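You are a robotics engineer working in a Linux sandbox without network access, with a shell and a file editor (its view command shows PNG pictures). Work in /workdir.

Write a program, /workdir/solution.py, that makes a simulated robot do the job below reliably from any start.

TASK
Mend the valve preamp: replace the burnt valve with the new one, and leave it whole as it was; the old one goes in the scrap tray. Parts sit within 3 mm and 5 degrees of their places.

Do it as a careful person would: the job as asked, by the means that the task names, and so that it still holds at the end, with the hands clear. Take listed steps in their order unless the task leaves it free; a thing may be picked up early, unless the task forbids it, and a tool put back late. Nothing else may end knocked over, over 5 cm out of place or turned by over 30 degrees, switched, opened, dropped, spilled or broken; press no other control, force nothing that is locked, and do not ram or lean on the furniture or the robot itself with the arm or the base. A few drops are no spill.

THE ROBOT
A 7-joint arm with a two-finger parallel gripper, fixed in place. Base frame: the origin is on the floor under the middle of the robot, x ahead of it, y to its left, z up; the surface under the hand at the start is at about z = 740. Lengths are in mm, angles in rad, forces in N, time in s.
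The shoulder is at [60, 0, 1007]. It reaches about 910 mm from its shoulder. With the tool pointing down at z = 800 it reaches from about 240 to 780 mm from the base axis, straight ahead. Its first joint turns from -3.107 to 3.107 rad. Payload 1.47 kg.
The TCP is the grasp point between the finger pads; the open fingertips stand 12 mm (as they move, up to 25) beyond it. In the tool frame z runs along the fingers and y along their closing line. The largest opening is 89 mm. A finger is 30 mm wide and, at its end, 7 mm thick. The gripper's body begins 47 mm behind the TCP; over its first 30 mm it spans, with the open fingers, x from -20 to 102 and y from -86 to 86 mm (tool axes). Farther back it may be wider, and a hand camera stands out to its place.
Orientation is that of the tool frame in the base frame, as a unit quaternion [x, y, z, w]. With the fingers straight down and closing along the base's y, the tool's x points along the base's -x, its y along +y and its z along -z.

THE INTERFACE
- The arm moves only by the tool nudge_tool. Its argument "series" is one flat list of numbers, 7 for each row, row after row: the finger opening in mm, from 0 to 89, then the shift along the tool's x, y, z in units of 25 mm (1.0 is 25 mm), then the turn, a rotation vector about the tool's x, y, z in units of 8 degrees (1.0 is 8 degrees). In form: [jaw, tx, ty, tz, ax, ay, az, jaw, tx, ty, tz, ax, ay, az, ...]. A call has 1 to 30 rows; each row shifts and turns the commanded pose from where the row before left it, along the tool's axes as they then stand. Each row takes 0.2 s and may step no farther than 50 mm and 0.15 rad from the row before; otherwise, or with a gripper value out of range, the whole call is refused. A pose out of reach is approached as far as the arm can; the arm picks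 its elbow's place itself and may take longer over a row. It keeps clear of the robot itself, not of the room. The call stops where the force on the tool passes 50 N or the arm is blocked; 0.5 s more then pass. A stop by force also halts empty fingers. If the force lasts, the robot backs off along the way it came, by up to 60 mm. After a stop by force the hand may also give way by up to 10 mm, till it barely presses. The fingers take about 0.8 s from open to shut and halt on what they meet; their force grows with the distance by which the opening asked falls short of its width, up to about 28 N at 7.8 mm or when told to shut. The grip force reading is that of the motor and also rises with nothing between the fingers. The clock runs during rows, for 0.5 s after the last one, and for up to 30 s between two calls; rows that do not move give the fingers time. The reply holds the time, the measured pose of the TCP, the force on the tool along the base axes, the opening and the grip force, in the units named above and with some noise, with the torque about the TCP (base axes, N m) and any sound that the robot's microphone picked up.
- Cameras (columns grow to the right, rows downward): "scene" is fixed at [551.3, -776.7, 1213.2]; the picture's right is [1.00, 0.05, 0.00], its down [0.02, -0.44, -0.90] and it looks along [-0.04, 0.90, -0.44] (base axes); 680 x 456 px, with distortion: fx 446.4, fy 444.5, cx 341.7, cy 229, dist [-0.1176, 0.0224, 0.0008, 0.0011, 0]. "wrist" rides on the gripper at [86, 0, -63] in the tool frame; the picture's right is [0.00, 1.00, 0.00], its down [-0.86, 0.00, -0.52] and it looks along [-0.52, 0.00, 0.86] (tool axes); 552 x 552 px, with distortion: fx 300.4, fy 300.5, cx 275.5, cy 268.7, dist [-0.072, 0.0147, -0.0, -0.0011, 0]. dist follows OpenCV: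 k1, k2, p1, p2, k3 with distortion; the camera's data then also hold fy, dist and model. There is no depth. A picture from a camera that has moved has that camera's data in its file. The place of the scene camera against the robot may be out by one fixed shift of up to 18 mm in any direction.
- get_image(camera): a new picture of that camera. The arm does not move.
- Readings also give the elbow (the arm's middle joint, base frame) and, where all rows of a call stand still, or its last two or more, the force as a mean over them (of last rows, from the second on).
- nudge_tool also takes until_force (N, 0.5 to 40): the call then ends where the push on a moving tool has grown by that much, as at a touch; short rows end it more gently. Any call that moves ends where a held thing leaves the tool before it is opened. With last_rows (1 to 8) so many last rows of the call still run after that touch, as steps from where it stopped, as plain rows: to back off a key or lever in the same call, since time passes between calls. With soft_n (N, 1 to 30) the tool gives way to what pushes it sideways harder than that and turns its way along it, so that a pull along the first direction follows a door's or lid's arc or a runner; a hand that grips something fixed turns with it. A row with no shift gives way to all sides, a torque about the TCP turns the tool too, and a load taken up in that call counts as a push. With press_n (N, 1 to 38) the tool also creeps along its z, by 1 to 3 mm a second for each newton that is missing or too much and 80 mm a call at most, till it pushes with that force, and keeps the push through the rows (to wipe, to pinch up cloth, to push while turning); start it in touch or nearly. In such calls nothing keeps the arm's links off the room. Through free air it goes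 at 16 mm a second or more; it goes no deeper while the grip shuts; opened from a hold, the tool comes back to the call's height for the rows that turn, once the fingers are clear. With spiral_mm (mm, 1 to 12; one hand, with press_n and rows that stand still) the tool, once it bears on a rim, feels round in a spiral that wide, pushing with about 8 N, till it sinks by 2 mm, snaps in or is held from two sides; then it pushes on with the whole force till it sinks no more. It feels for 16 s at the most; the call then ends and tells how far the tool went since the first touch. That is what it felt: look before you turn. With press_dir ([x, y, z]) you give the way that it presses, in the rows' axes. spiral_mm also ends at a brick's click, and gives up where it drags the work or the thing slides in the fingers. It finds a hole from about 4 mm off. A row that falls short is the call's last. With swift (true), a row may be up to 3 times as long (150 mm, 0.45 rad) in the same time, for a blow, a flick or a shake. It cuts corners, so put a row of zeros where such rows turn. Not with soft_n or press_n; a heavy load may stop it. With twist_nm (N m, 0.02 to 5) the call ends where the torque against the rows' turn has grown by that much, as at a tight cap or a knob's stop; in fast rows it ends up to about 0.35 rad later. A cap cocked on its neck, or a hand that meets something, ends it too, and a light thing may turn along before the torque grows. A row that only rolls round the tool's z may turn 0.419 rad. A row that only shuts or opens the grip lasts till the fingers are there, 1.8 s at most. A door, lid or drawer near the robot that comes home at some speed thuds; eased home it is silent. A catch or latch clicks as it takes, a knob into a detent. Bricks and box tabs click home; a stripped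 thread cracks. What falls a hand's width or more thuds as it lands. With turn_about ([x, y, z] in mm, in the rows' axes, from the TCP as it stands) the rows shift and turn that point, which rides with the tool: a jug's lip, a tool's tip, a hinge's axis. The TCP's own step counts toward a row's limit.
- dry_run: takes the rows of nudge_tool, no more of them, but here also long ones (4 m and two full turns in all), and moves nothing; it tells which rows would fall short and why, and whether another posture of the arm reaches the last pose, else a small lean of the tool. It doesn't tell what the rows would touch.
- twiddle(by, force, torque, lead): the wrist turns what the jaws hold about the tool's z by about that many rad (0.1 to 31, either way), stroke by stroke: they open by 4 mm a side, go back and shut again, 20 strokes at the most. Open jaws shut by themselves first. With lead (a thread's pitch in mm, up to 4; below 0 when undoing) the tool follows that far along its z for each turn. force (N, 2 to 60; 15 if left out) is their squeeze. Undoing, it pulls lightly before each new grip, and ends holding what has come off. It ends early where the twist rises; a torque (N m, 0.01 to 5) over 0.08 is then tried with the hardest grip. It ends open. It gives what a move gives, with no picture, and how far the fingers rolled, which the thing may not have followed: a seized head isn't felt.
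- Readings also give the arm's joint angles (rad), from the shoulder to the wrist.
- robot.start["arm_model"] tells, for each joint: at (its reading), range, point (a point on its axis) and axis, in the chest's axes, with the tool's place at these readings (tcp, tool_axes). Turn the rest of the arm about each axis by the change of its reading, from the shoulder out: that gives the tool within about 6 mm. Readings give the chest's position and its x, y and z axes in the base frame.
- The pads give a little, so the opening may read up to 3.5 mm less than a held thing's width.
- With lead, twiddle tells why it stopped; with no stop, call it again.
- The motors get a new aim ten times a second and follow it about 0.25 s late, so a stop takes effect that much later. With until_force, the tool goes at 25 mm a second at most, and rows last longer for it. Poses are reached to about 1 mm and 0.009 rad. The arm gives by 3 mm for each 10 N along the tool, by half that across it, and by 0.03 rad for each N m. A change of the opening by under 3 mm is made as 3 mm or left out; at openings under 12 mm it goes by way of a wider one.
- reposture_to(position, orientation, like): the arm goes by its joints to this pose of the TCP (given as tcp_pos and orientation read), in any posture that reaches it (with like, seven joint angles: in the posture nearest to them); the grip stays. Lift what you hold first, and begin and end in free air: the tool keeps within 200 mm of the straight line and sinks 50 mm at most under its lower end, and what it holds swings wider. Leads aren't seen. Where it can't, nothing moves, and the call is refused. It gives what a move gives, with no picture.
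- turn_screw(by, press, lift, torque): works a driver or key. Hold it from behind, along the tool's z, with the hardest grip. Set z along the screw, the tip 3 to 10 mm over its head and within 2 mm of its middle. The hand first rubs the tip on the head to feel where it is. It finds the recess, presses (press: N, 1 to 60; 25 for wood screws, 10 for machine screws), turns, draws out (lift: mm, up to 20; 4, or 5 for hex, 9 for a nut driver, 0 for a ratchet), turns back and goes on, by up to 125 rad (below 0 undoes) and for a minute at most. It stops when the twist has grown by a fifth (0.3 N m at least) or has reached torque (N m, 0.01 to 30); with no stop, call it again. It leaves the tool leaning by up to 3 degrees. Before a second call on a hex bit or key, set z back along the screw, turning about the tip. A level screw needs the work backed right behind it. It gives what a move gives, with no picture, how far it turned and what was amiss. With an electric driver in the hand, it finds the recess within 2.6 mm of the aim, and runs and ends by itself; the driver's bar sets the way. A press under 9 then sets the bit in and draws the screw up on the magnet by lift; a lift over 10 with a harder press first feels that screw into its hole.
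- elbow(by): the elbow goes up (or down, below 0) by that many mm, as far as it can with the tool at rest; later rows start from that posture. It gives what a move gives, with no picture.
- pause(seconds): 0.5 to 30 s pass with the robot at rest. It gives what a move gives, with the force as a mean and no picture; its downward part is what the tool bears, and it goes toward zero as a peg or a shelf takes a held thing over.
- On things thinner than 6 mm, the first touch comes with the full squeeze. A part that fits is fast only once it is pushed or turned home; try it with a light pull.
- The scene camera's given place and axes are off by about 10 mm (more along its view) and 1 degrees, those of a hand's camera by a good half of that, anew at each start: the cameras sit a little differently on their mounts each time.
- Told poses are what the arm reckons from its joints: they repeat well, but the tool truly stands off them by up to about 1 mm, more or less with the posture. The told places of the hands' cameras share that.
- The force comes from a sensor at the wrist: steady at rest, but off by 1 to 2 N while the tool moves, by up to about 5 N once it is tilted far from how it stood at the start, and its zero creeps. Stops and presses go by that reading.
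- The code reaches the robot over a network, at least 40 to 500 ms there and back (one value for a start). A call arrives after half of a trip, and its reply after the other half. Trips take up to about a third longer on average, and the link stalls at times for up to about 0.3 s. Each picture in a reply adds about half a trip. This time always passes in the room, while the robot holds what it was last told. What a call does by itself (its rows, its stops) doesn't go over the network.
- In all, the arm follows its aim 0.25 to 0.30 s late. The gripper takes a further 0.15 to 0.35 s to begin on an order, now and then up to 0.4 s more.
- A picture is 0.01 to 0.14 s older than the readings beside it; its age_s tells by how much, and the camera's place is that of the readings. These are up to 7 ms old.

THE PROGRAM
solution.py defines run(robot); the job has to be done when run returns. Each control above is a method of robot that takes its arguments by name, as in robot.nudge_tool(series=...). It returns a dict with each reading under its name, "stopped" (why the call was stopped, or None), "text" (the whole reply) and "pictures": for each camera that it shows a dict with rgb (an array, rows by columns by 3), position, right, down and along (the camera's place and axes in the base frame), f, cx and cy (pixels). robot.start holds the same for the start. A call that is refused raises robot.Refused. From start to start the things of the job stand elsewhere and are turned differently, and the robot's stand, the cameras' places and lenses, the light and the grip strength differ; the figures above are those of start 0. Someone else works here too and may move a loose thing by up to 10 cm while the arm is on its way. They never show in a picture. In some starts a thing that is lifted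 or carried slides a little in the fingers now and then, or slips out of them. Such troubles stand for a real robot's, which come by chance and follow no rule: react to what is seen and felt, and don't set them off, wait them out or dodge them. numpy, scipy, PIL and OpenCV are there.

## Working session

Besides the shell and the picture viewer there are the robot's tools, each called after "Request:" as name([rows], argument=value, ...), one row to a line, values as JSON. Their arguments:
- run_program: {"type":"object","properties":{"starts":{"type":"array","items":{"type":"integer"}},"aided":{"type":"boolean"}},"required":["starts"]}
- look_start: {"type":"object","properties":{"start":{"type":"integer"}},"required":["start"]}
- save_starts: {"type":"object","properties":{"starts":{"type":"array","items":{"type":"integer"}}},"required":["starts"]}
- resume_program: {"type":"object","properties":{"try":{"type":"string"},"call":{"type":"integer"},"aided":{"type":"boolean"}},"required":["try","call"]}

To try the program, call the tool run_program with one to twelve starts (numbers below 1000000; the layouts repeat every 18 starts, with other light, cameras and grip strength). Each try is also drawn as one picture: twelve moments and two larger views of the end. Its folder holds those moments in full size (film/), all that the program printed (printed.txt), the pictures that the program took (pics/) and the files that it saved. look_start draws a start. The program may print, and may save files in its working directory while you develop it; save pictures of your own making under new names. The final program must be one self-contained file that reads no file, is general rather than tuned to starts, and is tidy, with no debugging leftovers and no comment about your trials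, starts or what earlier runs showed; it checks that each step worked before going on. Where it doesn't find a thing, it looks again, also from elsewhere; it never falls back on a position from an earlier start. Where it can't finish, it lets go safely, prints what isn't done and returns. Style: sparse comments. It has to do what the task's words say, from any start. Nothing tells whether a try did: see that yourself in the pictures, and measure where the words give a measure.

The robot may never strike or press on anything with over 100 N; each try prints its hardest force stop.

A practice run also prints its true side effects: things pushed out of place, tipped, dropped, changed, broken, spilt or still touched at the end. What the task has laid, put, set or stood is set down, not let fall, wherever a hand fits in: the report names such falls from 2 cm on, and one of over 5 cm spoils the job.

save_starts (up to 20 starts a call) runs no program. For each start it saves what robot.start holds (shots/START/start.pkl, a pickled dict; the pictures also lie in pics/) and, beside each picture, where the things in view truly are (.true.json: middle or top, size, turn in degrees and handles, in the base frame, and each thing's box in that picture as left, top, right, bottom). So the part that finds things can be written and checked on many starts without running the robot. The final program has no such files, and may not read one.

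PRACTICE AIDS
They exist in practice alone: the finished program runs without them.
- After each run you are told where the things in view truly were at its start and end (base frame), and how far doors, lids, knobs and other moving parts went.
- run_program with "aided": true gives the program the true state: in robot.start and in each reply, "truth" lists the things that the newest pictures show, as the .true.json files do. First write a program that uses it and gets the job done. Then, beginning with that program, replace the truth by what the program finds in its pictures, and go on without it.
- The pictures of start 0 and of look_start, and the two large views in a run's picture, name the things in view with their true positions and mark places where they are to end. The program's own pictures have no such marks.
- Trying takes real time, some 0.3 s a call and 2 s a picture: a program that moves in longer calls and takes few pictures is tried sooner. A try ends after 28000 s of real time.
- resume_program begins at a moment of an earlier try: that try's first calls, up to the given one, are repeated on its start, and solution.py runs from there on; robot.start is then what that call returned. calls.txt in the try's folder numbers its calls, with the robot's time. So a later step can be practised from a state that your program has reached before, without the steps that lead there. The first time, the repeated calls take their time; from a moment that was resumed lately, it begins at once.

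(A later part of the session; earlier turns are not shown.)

View /tmp/sheet_50019.png

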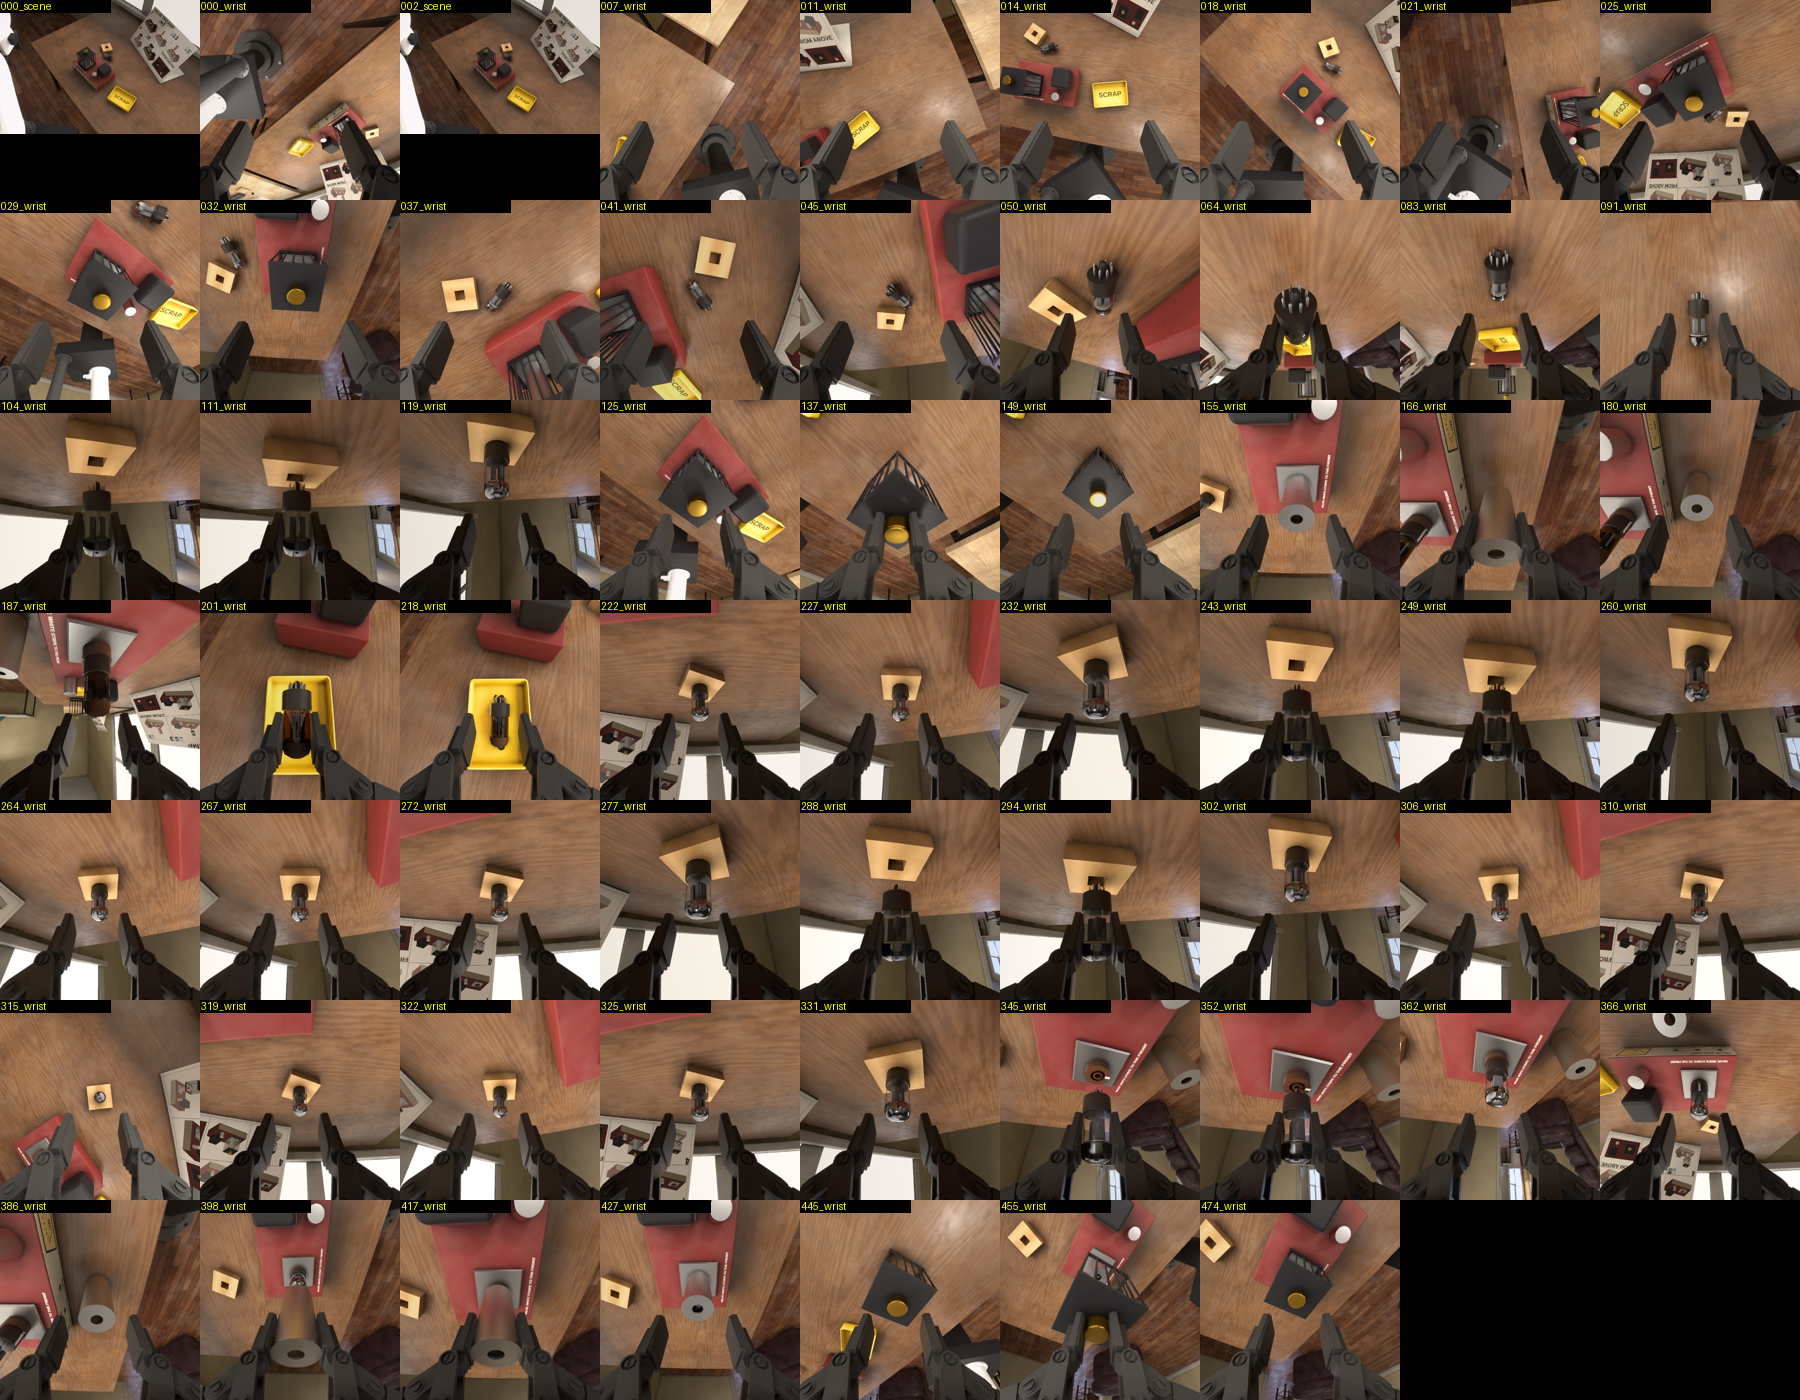

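View /tmp/sheet_50017.png

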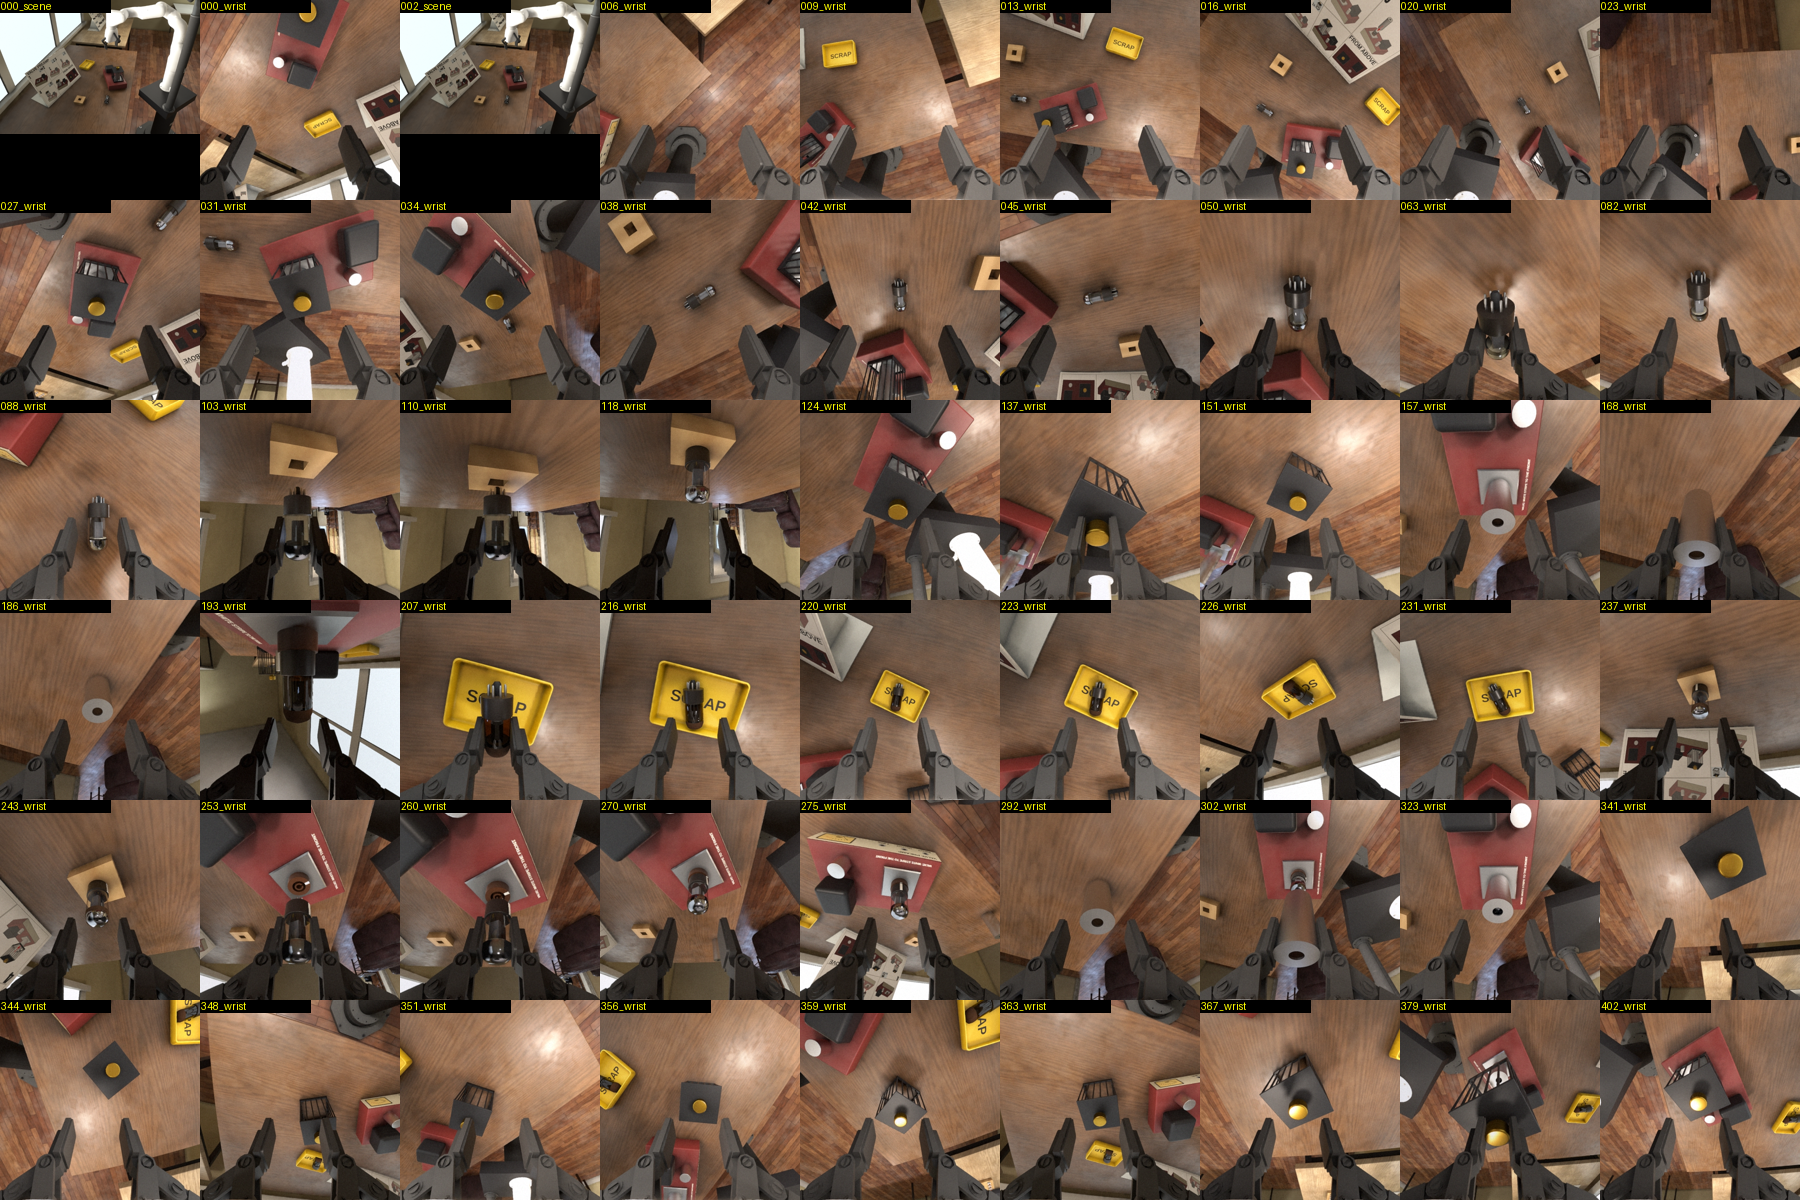

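View /tmp/sheet_50015.png

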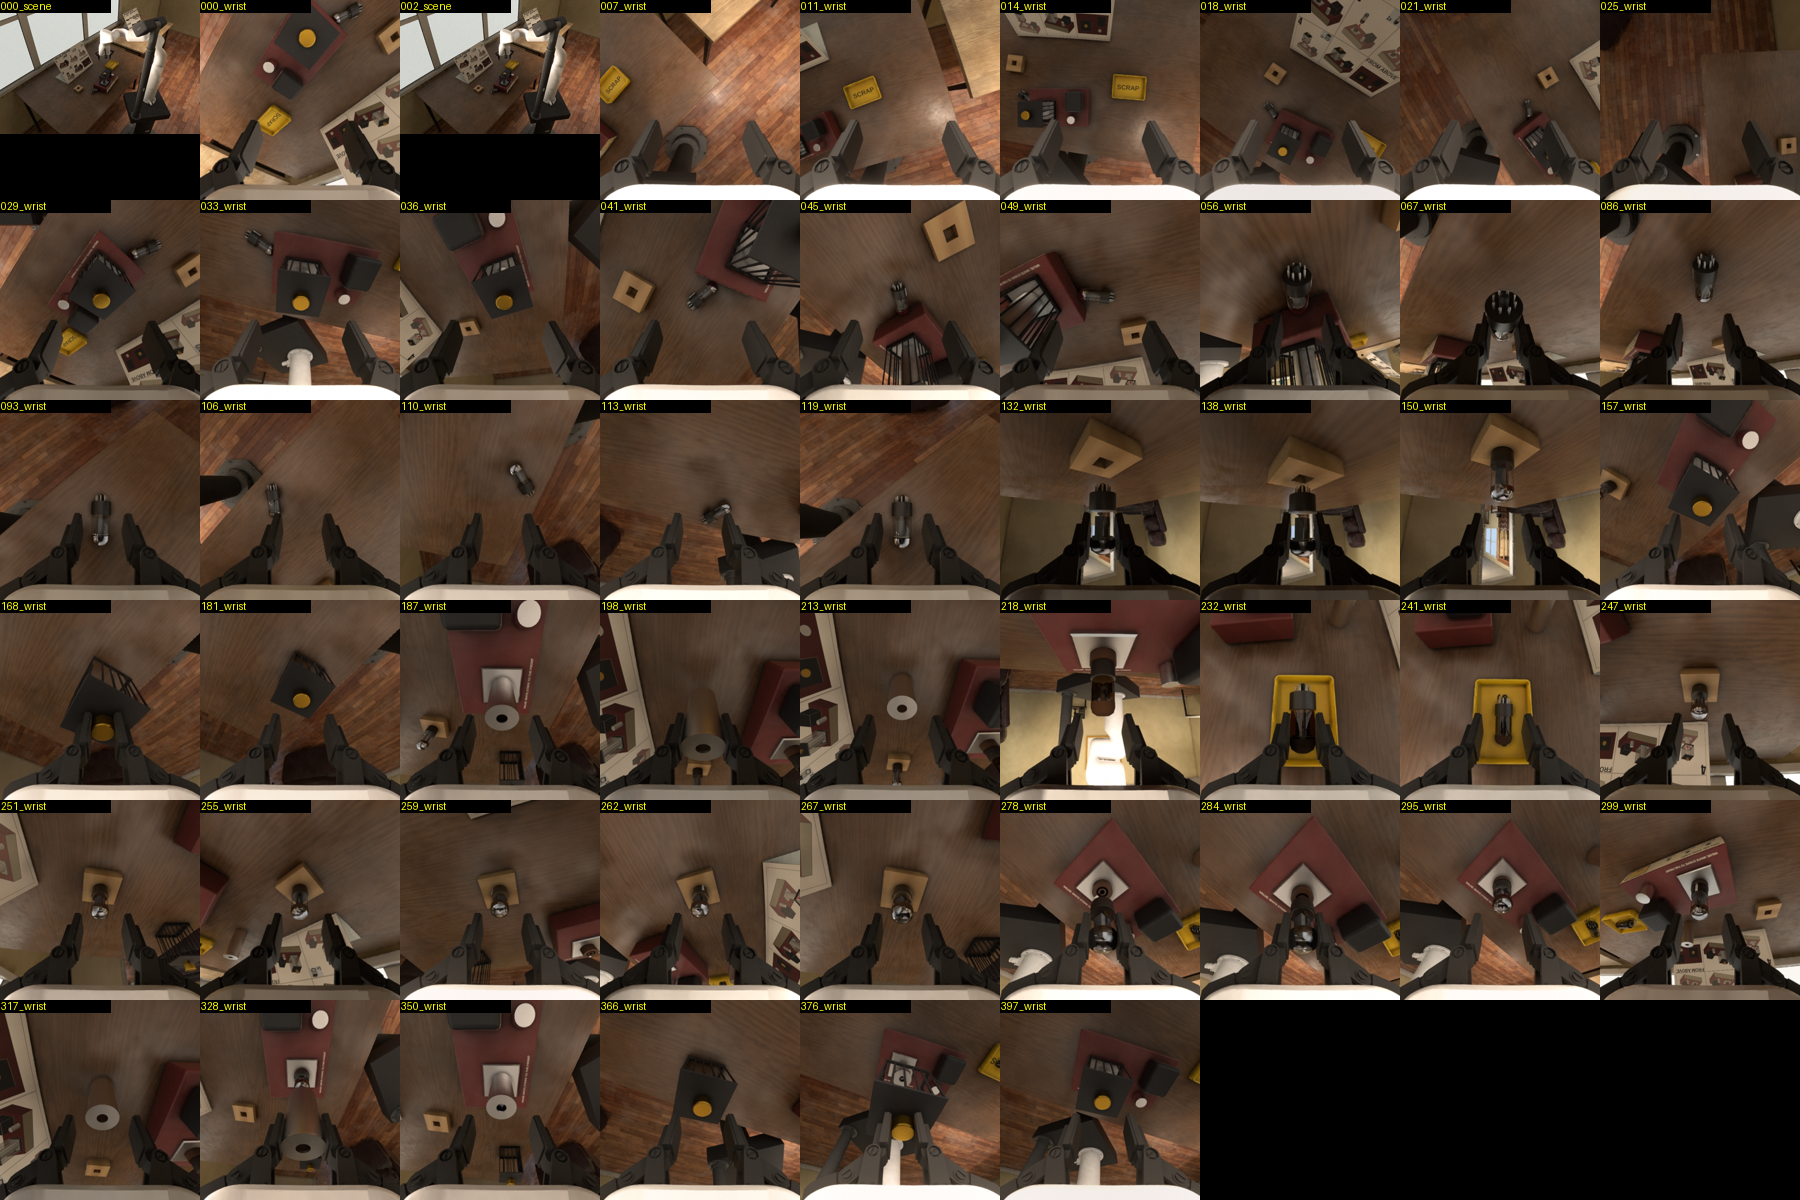

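View /tmp/sheet_50011.png

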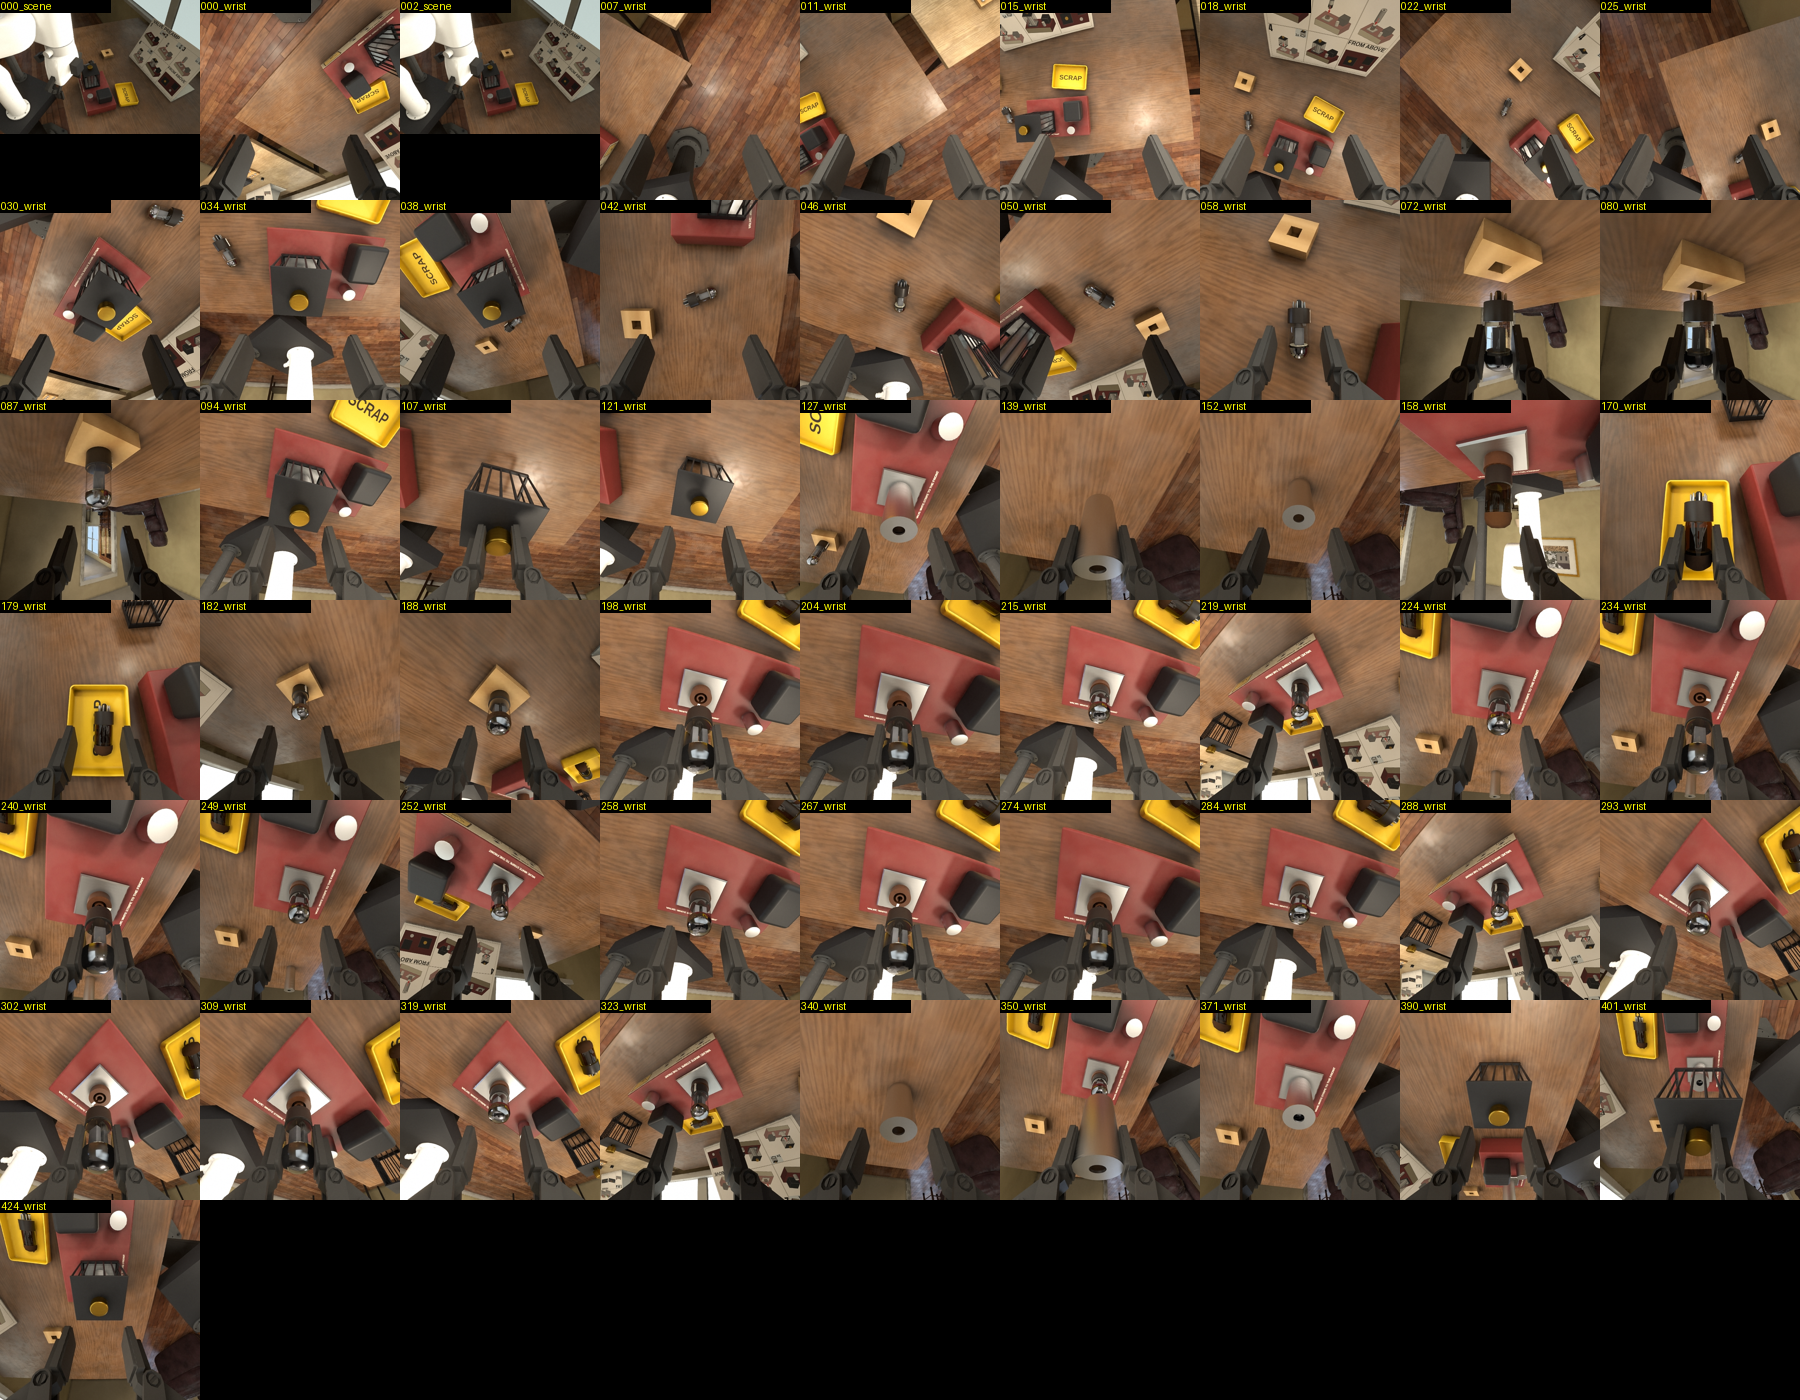

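View /tmp/sheet_50010.png

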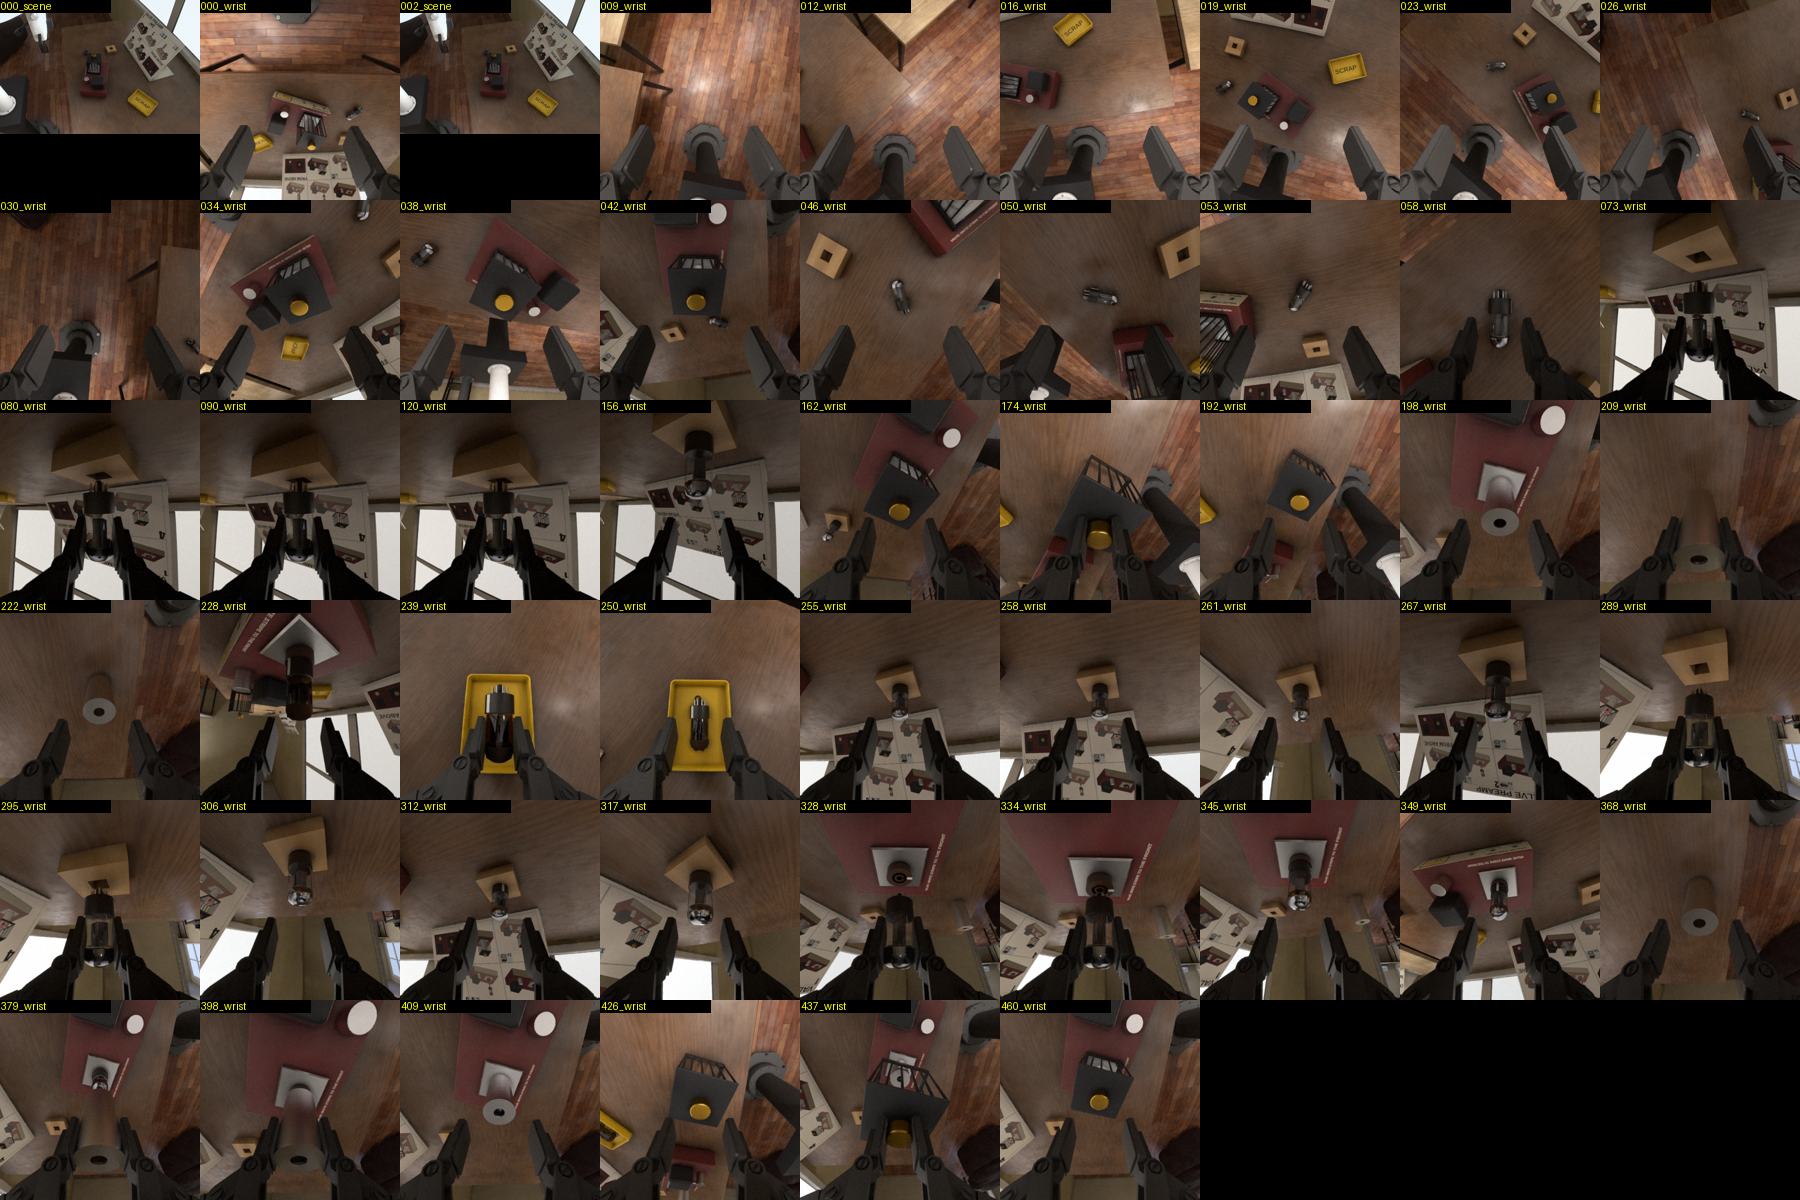

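View /tmp/sheet_50007.png

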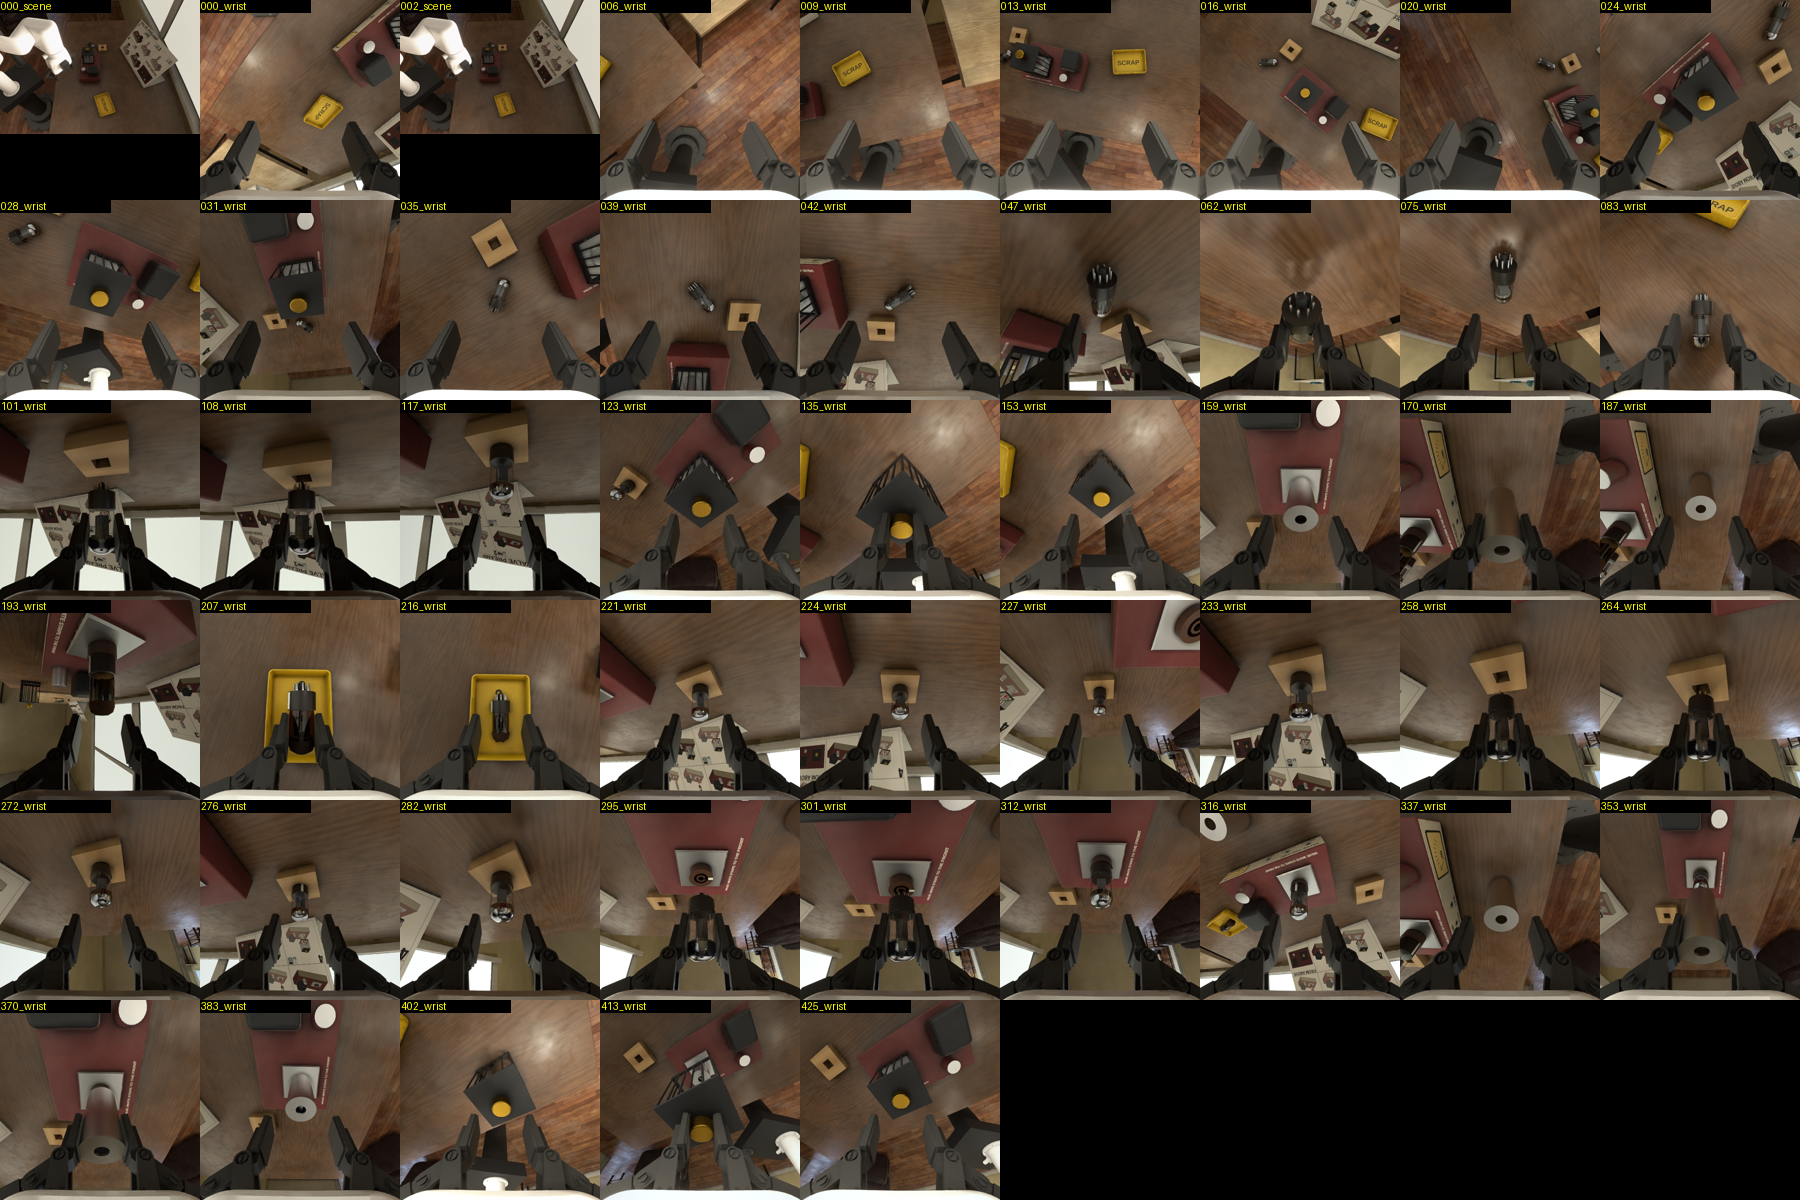

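View /tmp/sheet_50018.png

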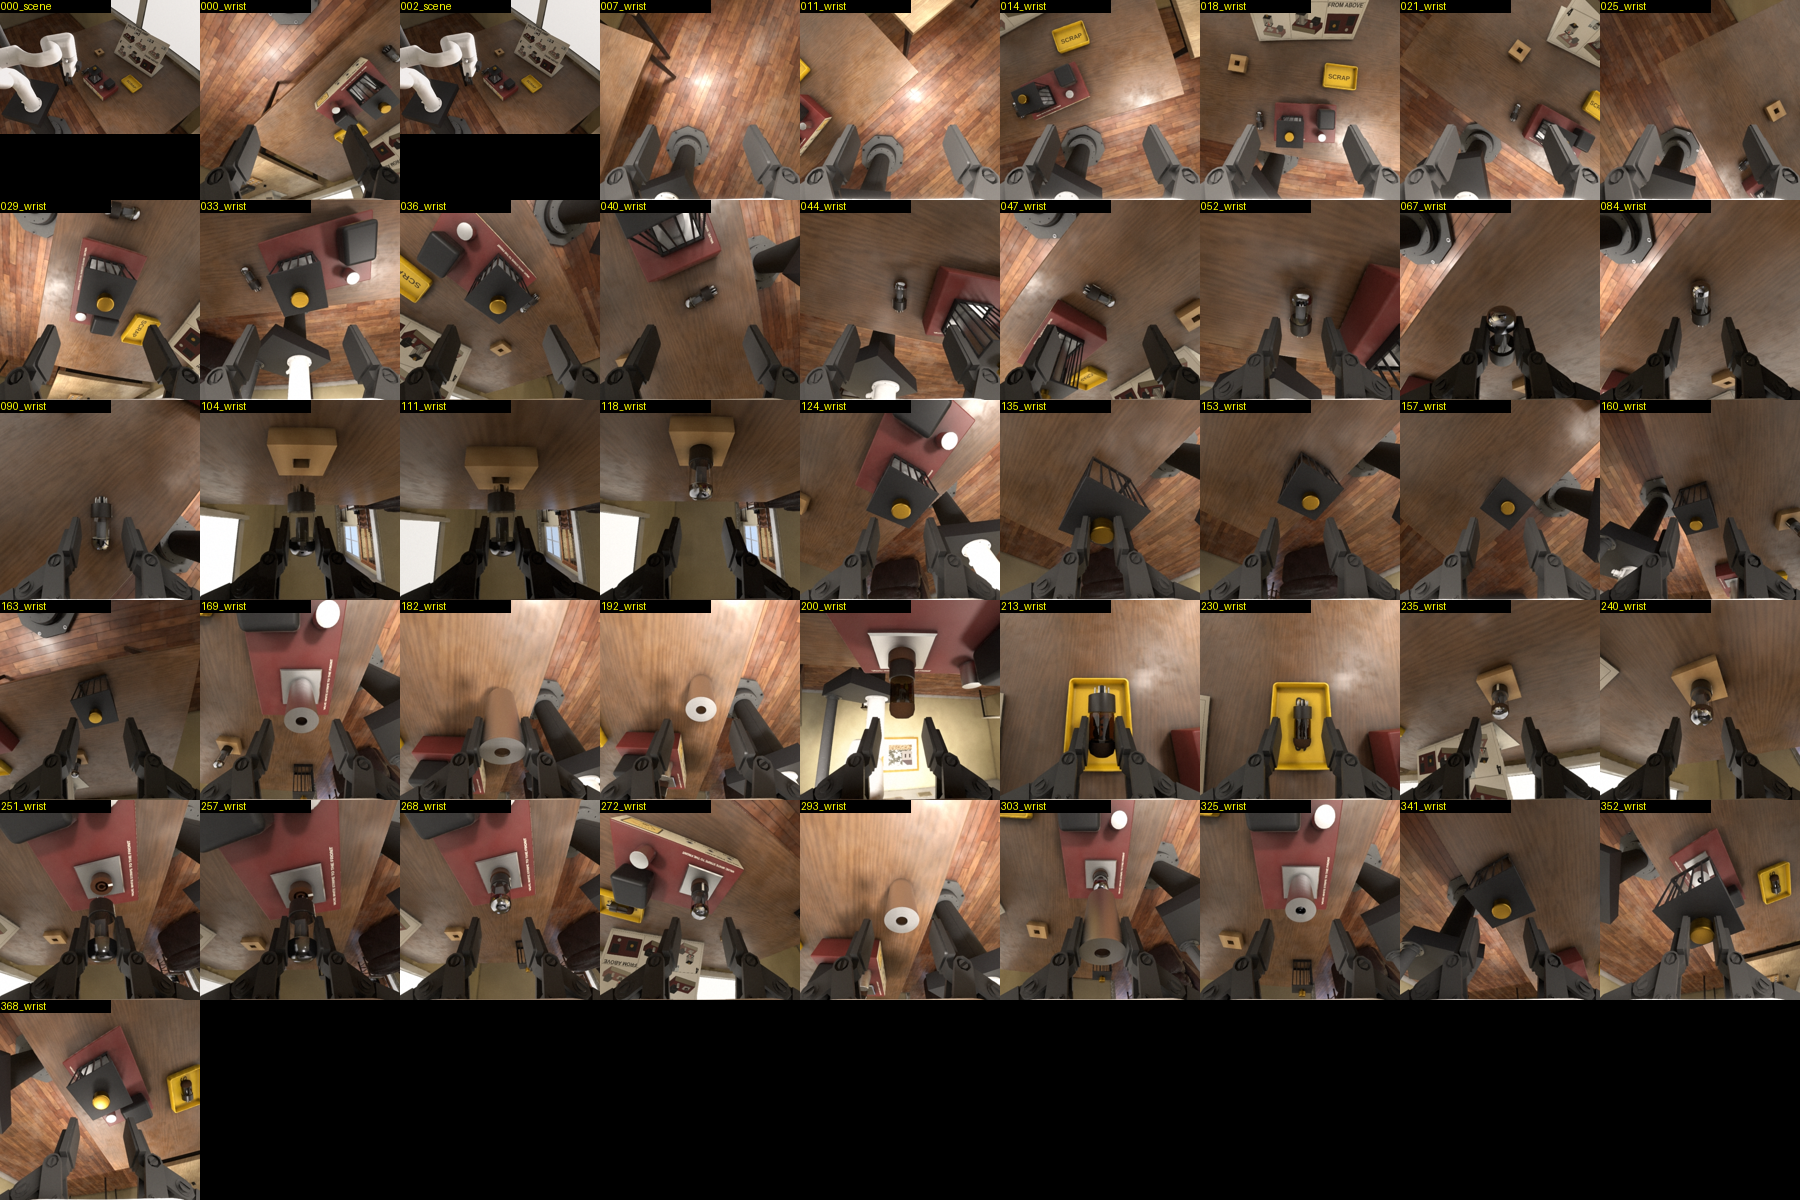

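```bash
cd /workdir; sed -n 1271,1290p solution.py; sed -n 1521,1660p solution.py; cat runs/045_start50011/pics/323_wrist.json
```

```text
    def read_stripe(self):
        """Look at the standing new valve from several sides till its stripe is seen."""
        name = "new valve"
        for azimuth in (0, 1.2, -1.2, 2.4, -2.4):
            T = self.things[name]
            try:
                view = self.arm.look(T[:3, 3] + 22 * UP, 150, (48, 58, 38), heading(T[:3, 1]) + azimuth, 0.55,
                                     without(self.things, name), 1.5)
            except NoWay:
                continue
            if not (self.confirm(self.at[name], view) and self.confirm(name, view)):
                raise Trouble("the new valve is not where it was")
            angle, contrast = stripe_angle(view, self.things[name], self.scenery(name))
            if contrast > 0.45:
                self.things[name] = self.things[name] @ pose(rotation=rz(angle))
                self.stripe_known = True
                return


# ---------------------------------------------------------------- moving things
    def find_stripe(self, name):
        """Read the new valve's stripe. If it faces where the hand cannot look, turn the valve in the holder."""
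        self.read_stripe()
        if not self.stripe_known:
            now = heading(self.things[name][:3, 0])
            self.transfer(name, standing_holds(name, STEEP + ASLANT[2:]), "holder", lambda G: [
                (self.in_holder(now + spin), -2 * spin) for spin in rad([30, 45, 60, 90, 120])])

    def put_in(self, name):
        self.transfer(name, standing_holds(name, STEEP), "preamp", lambda G: [(self.seat(name), 0)])

    def seated(self, name):
        """Whether a part stands on its seat, the right way round."""
        if self.at[name] != "preamp":
            return False
        off = inverse(self.seat(name)) @ self.things[name]
        return (np.hypot(*off[:2, 3]) < 4 and off[2, 3] < 4.5
                and abs(heading(off[:3, 0])) < rad(2.5 if "valve" in name else 8) and off[2, 2] > np.cos(rad(4)))

    def push_home(self, name):
        """Push on top of a seated part with the fingertips till it snaps in. If it does not, put it in anew."""
        arm = self.arm
        opening = 20.0 if name == "can" else 0.0
        top = self.seat(name)[:3, 3] + (HEIGHT[name] + finger_length(opening)) * UP
        poses = np.array([pose(top, rz(spin) @ DOWN) for spin in SPINS])
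        swing = [np.linalg.norm(turn_of(T[:3, :3].T @ arm.aim[:3, :3])) for T in poses]
        goal = poses[np.argmin(self.rate(poses, name, without(self.things, name), 40) + swing)]
        arm.travel(shifted(goal, 25 * UP))
        arm.grip(opening)
        arm.settle(shifted(goal, 8 * UP), 0.7)
        touched, rest = arm.line(shifted(arm.aim, -22 * UP), 2, until_force=3), arm.force
        for _ in range(16):
            if not touched or "snap" in arm.sounds or np.linalg.norm(arm.force - rest) > 31:
                break
            # The arm yields sideways under load, which would cock the part.
            arm.line(shifted(arm.aim, (goal - arm.tool)[:3, 3] * [1, 1, 0] - 2.5 * UP))
        arm.line(shifted(goal, 8 * UP), 4)
        arm.rise(35)
        if "snap" in arm.sounds:
            self.fast.add(name)
            self.things[name], arm.sounds = self.seat(name), ""
        else:
            self.put_in(name)

    def next_step(self):
        """The step that is due, and the thing that it deals with."""
        at, new = self.at, "new valve"
        new_stands = self.upright(new) and at[new] in ("holder", "preamp")
        if at["old valve"] != "tray":
            if not new_stands:
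                return self.stand_up, new
            for name in ("cage", "can"):
                if at[name] != "table":
                    return self.park, name
            return self.scrap, "old valve"
        for name in (new, "can", "cage"):
            if name in self.fast:
                continue
            if name == new and not self.stripe_known:
                return (self.find_stripe if new_stands else self.stand_up), name
            if at[name] != "hand" and not self.upright(name):
                return self.park, name
            return (self.push_home if self.seated(name) else self.put_in), name
        return None, None

    def set_aside(self, name):
        """Put the load down in a safe place."""
        self.stripe_known = False
        if name == "new valve":
            self.stand_up(name)
        elif name == "old valve":
            self.lay_handy(name, lying_holds(name, ASLANT, (0,)))
        else:
            self.park(name)

    def recover(self, name, again):
        """Get the hand clear and take stock. A load that gives trouble again is put down, to be taken anew."""
        arm = self.arm
        if arm.held and arm.width < WIDTH[name] - 6:
            self.things[name] = arm.tool @ arm.in_hand
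            self.at[name] = self.floor_at(self.middle(name))[0]
            arm.held = None
        if not arm.held:
            arm.grip(OPENING[name])
        arm.rise(60)
        if not arm.held:
            self.locate(name)
        elif again:
            self.set_aside(name)

    def work(self):
        for offset in (0, 0.2, -0.2):
            try:
                self.survey(offset)
                break
            except Trouble:
                self.arm.rise(max(0, TABLE + 330 - self.arm.aim[2, 3]))
        else:
            raise Trouble("not all of the things were found")
        troubles, in_a_row, name = 0, 0, None
        for _ in range(MOST_STEPS):
            try:
                if in_a_row:
                    self.recover(name, in_a_row > 1)
                step, name = self.next_step()
                if step is None:
                    return
                step(name)
                in_a_row = 0
            except Trouble as trouble:
                troubles, in_a_row = troubles + (8 if isinstance(trouble, Lost) else 1), in_a_row + 1
                if troubles > MOST_TROUBLES:
                    raise
        raise Trouble("too many steps were needed")

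    def withdraw(self):
        """Leave the hand empty and clear of the work."""
        arm = self.arm
        if arm.held:
            with suppress(Trouble):
                self.set_aside(arm.held)
        if arm.held:
            arm.line(pose([*arm.aim[:2, 3], TABLE], arm.aim[:3, :3]), 4, until_force=4)
            arm.grip(OPENING[arm.held])
        arm.rise(80)

    def undone(self):
        left = [] if self.at["old valve"] == "tray" else ["the burnt valve is not in the scrap tray"]
        loose = [name for name in ("new valve", "can", "cage") if name not in self.fast]
        return left + [f"the {name} is not in its place" for name in loose]


def run(robot):
    job = Job(robot)
    try:
        job.work()
    except (Trouble, robot.Refused) as trouble:
        print(f"Not done: {'; '.join(job.undone())} ({trouble}).")
    with suppress(Trouble, robot.Refused):
        job.withdraw()
{"position": [211.1, 272.0, 997.0], "right": [-0.1956, 0.9807, 0.0026], "down": [0.7275, 0.1433, 0.671], "along": [0.6577, 0.1332, -0.7415], "f": 300.4, "cx": 275.5, "cy": 268.7, "fy": 300.5, "dist": [-0.072, 0.0147, -0.0, -0.0011, 0], "model": "radial", "age_s": 0.072}
```

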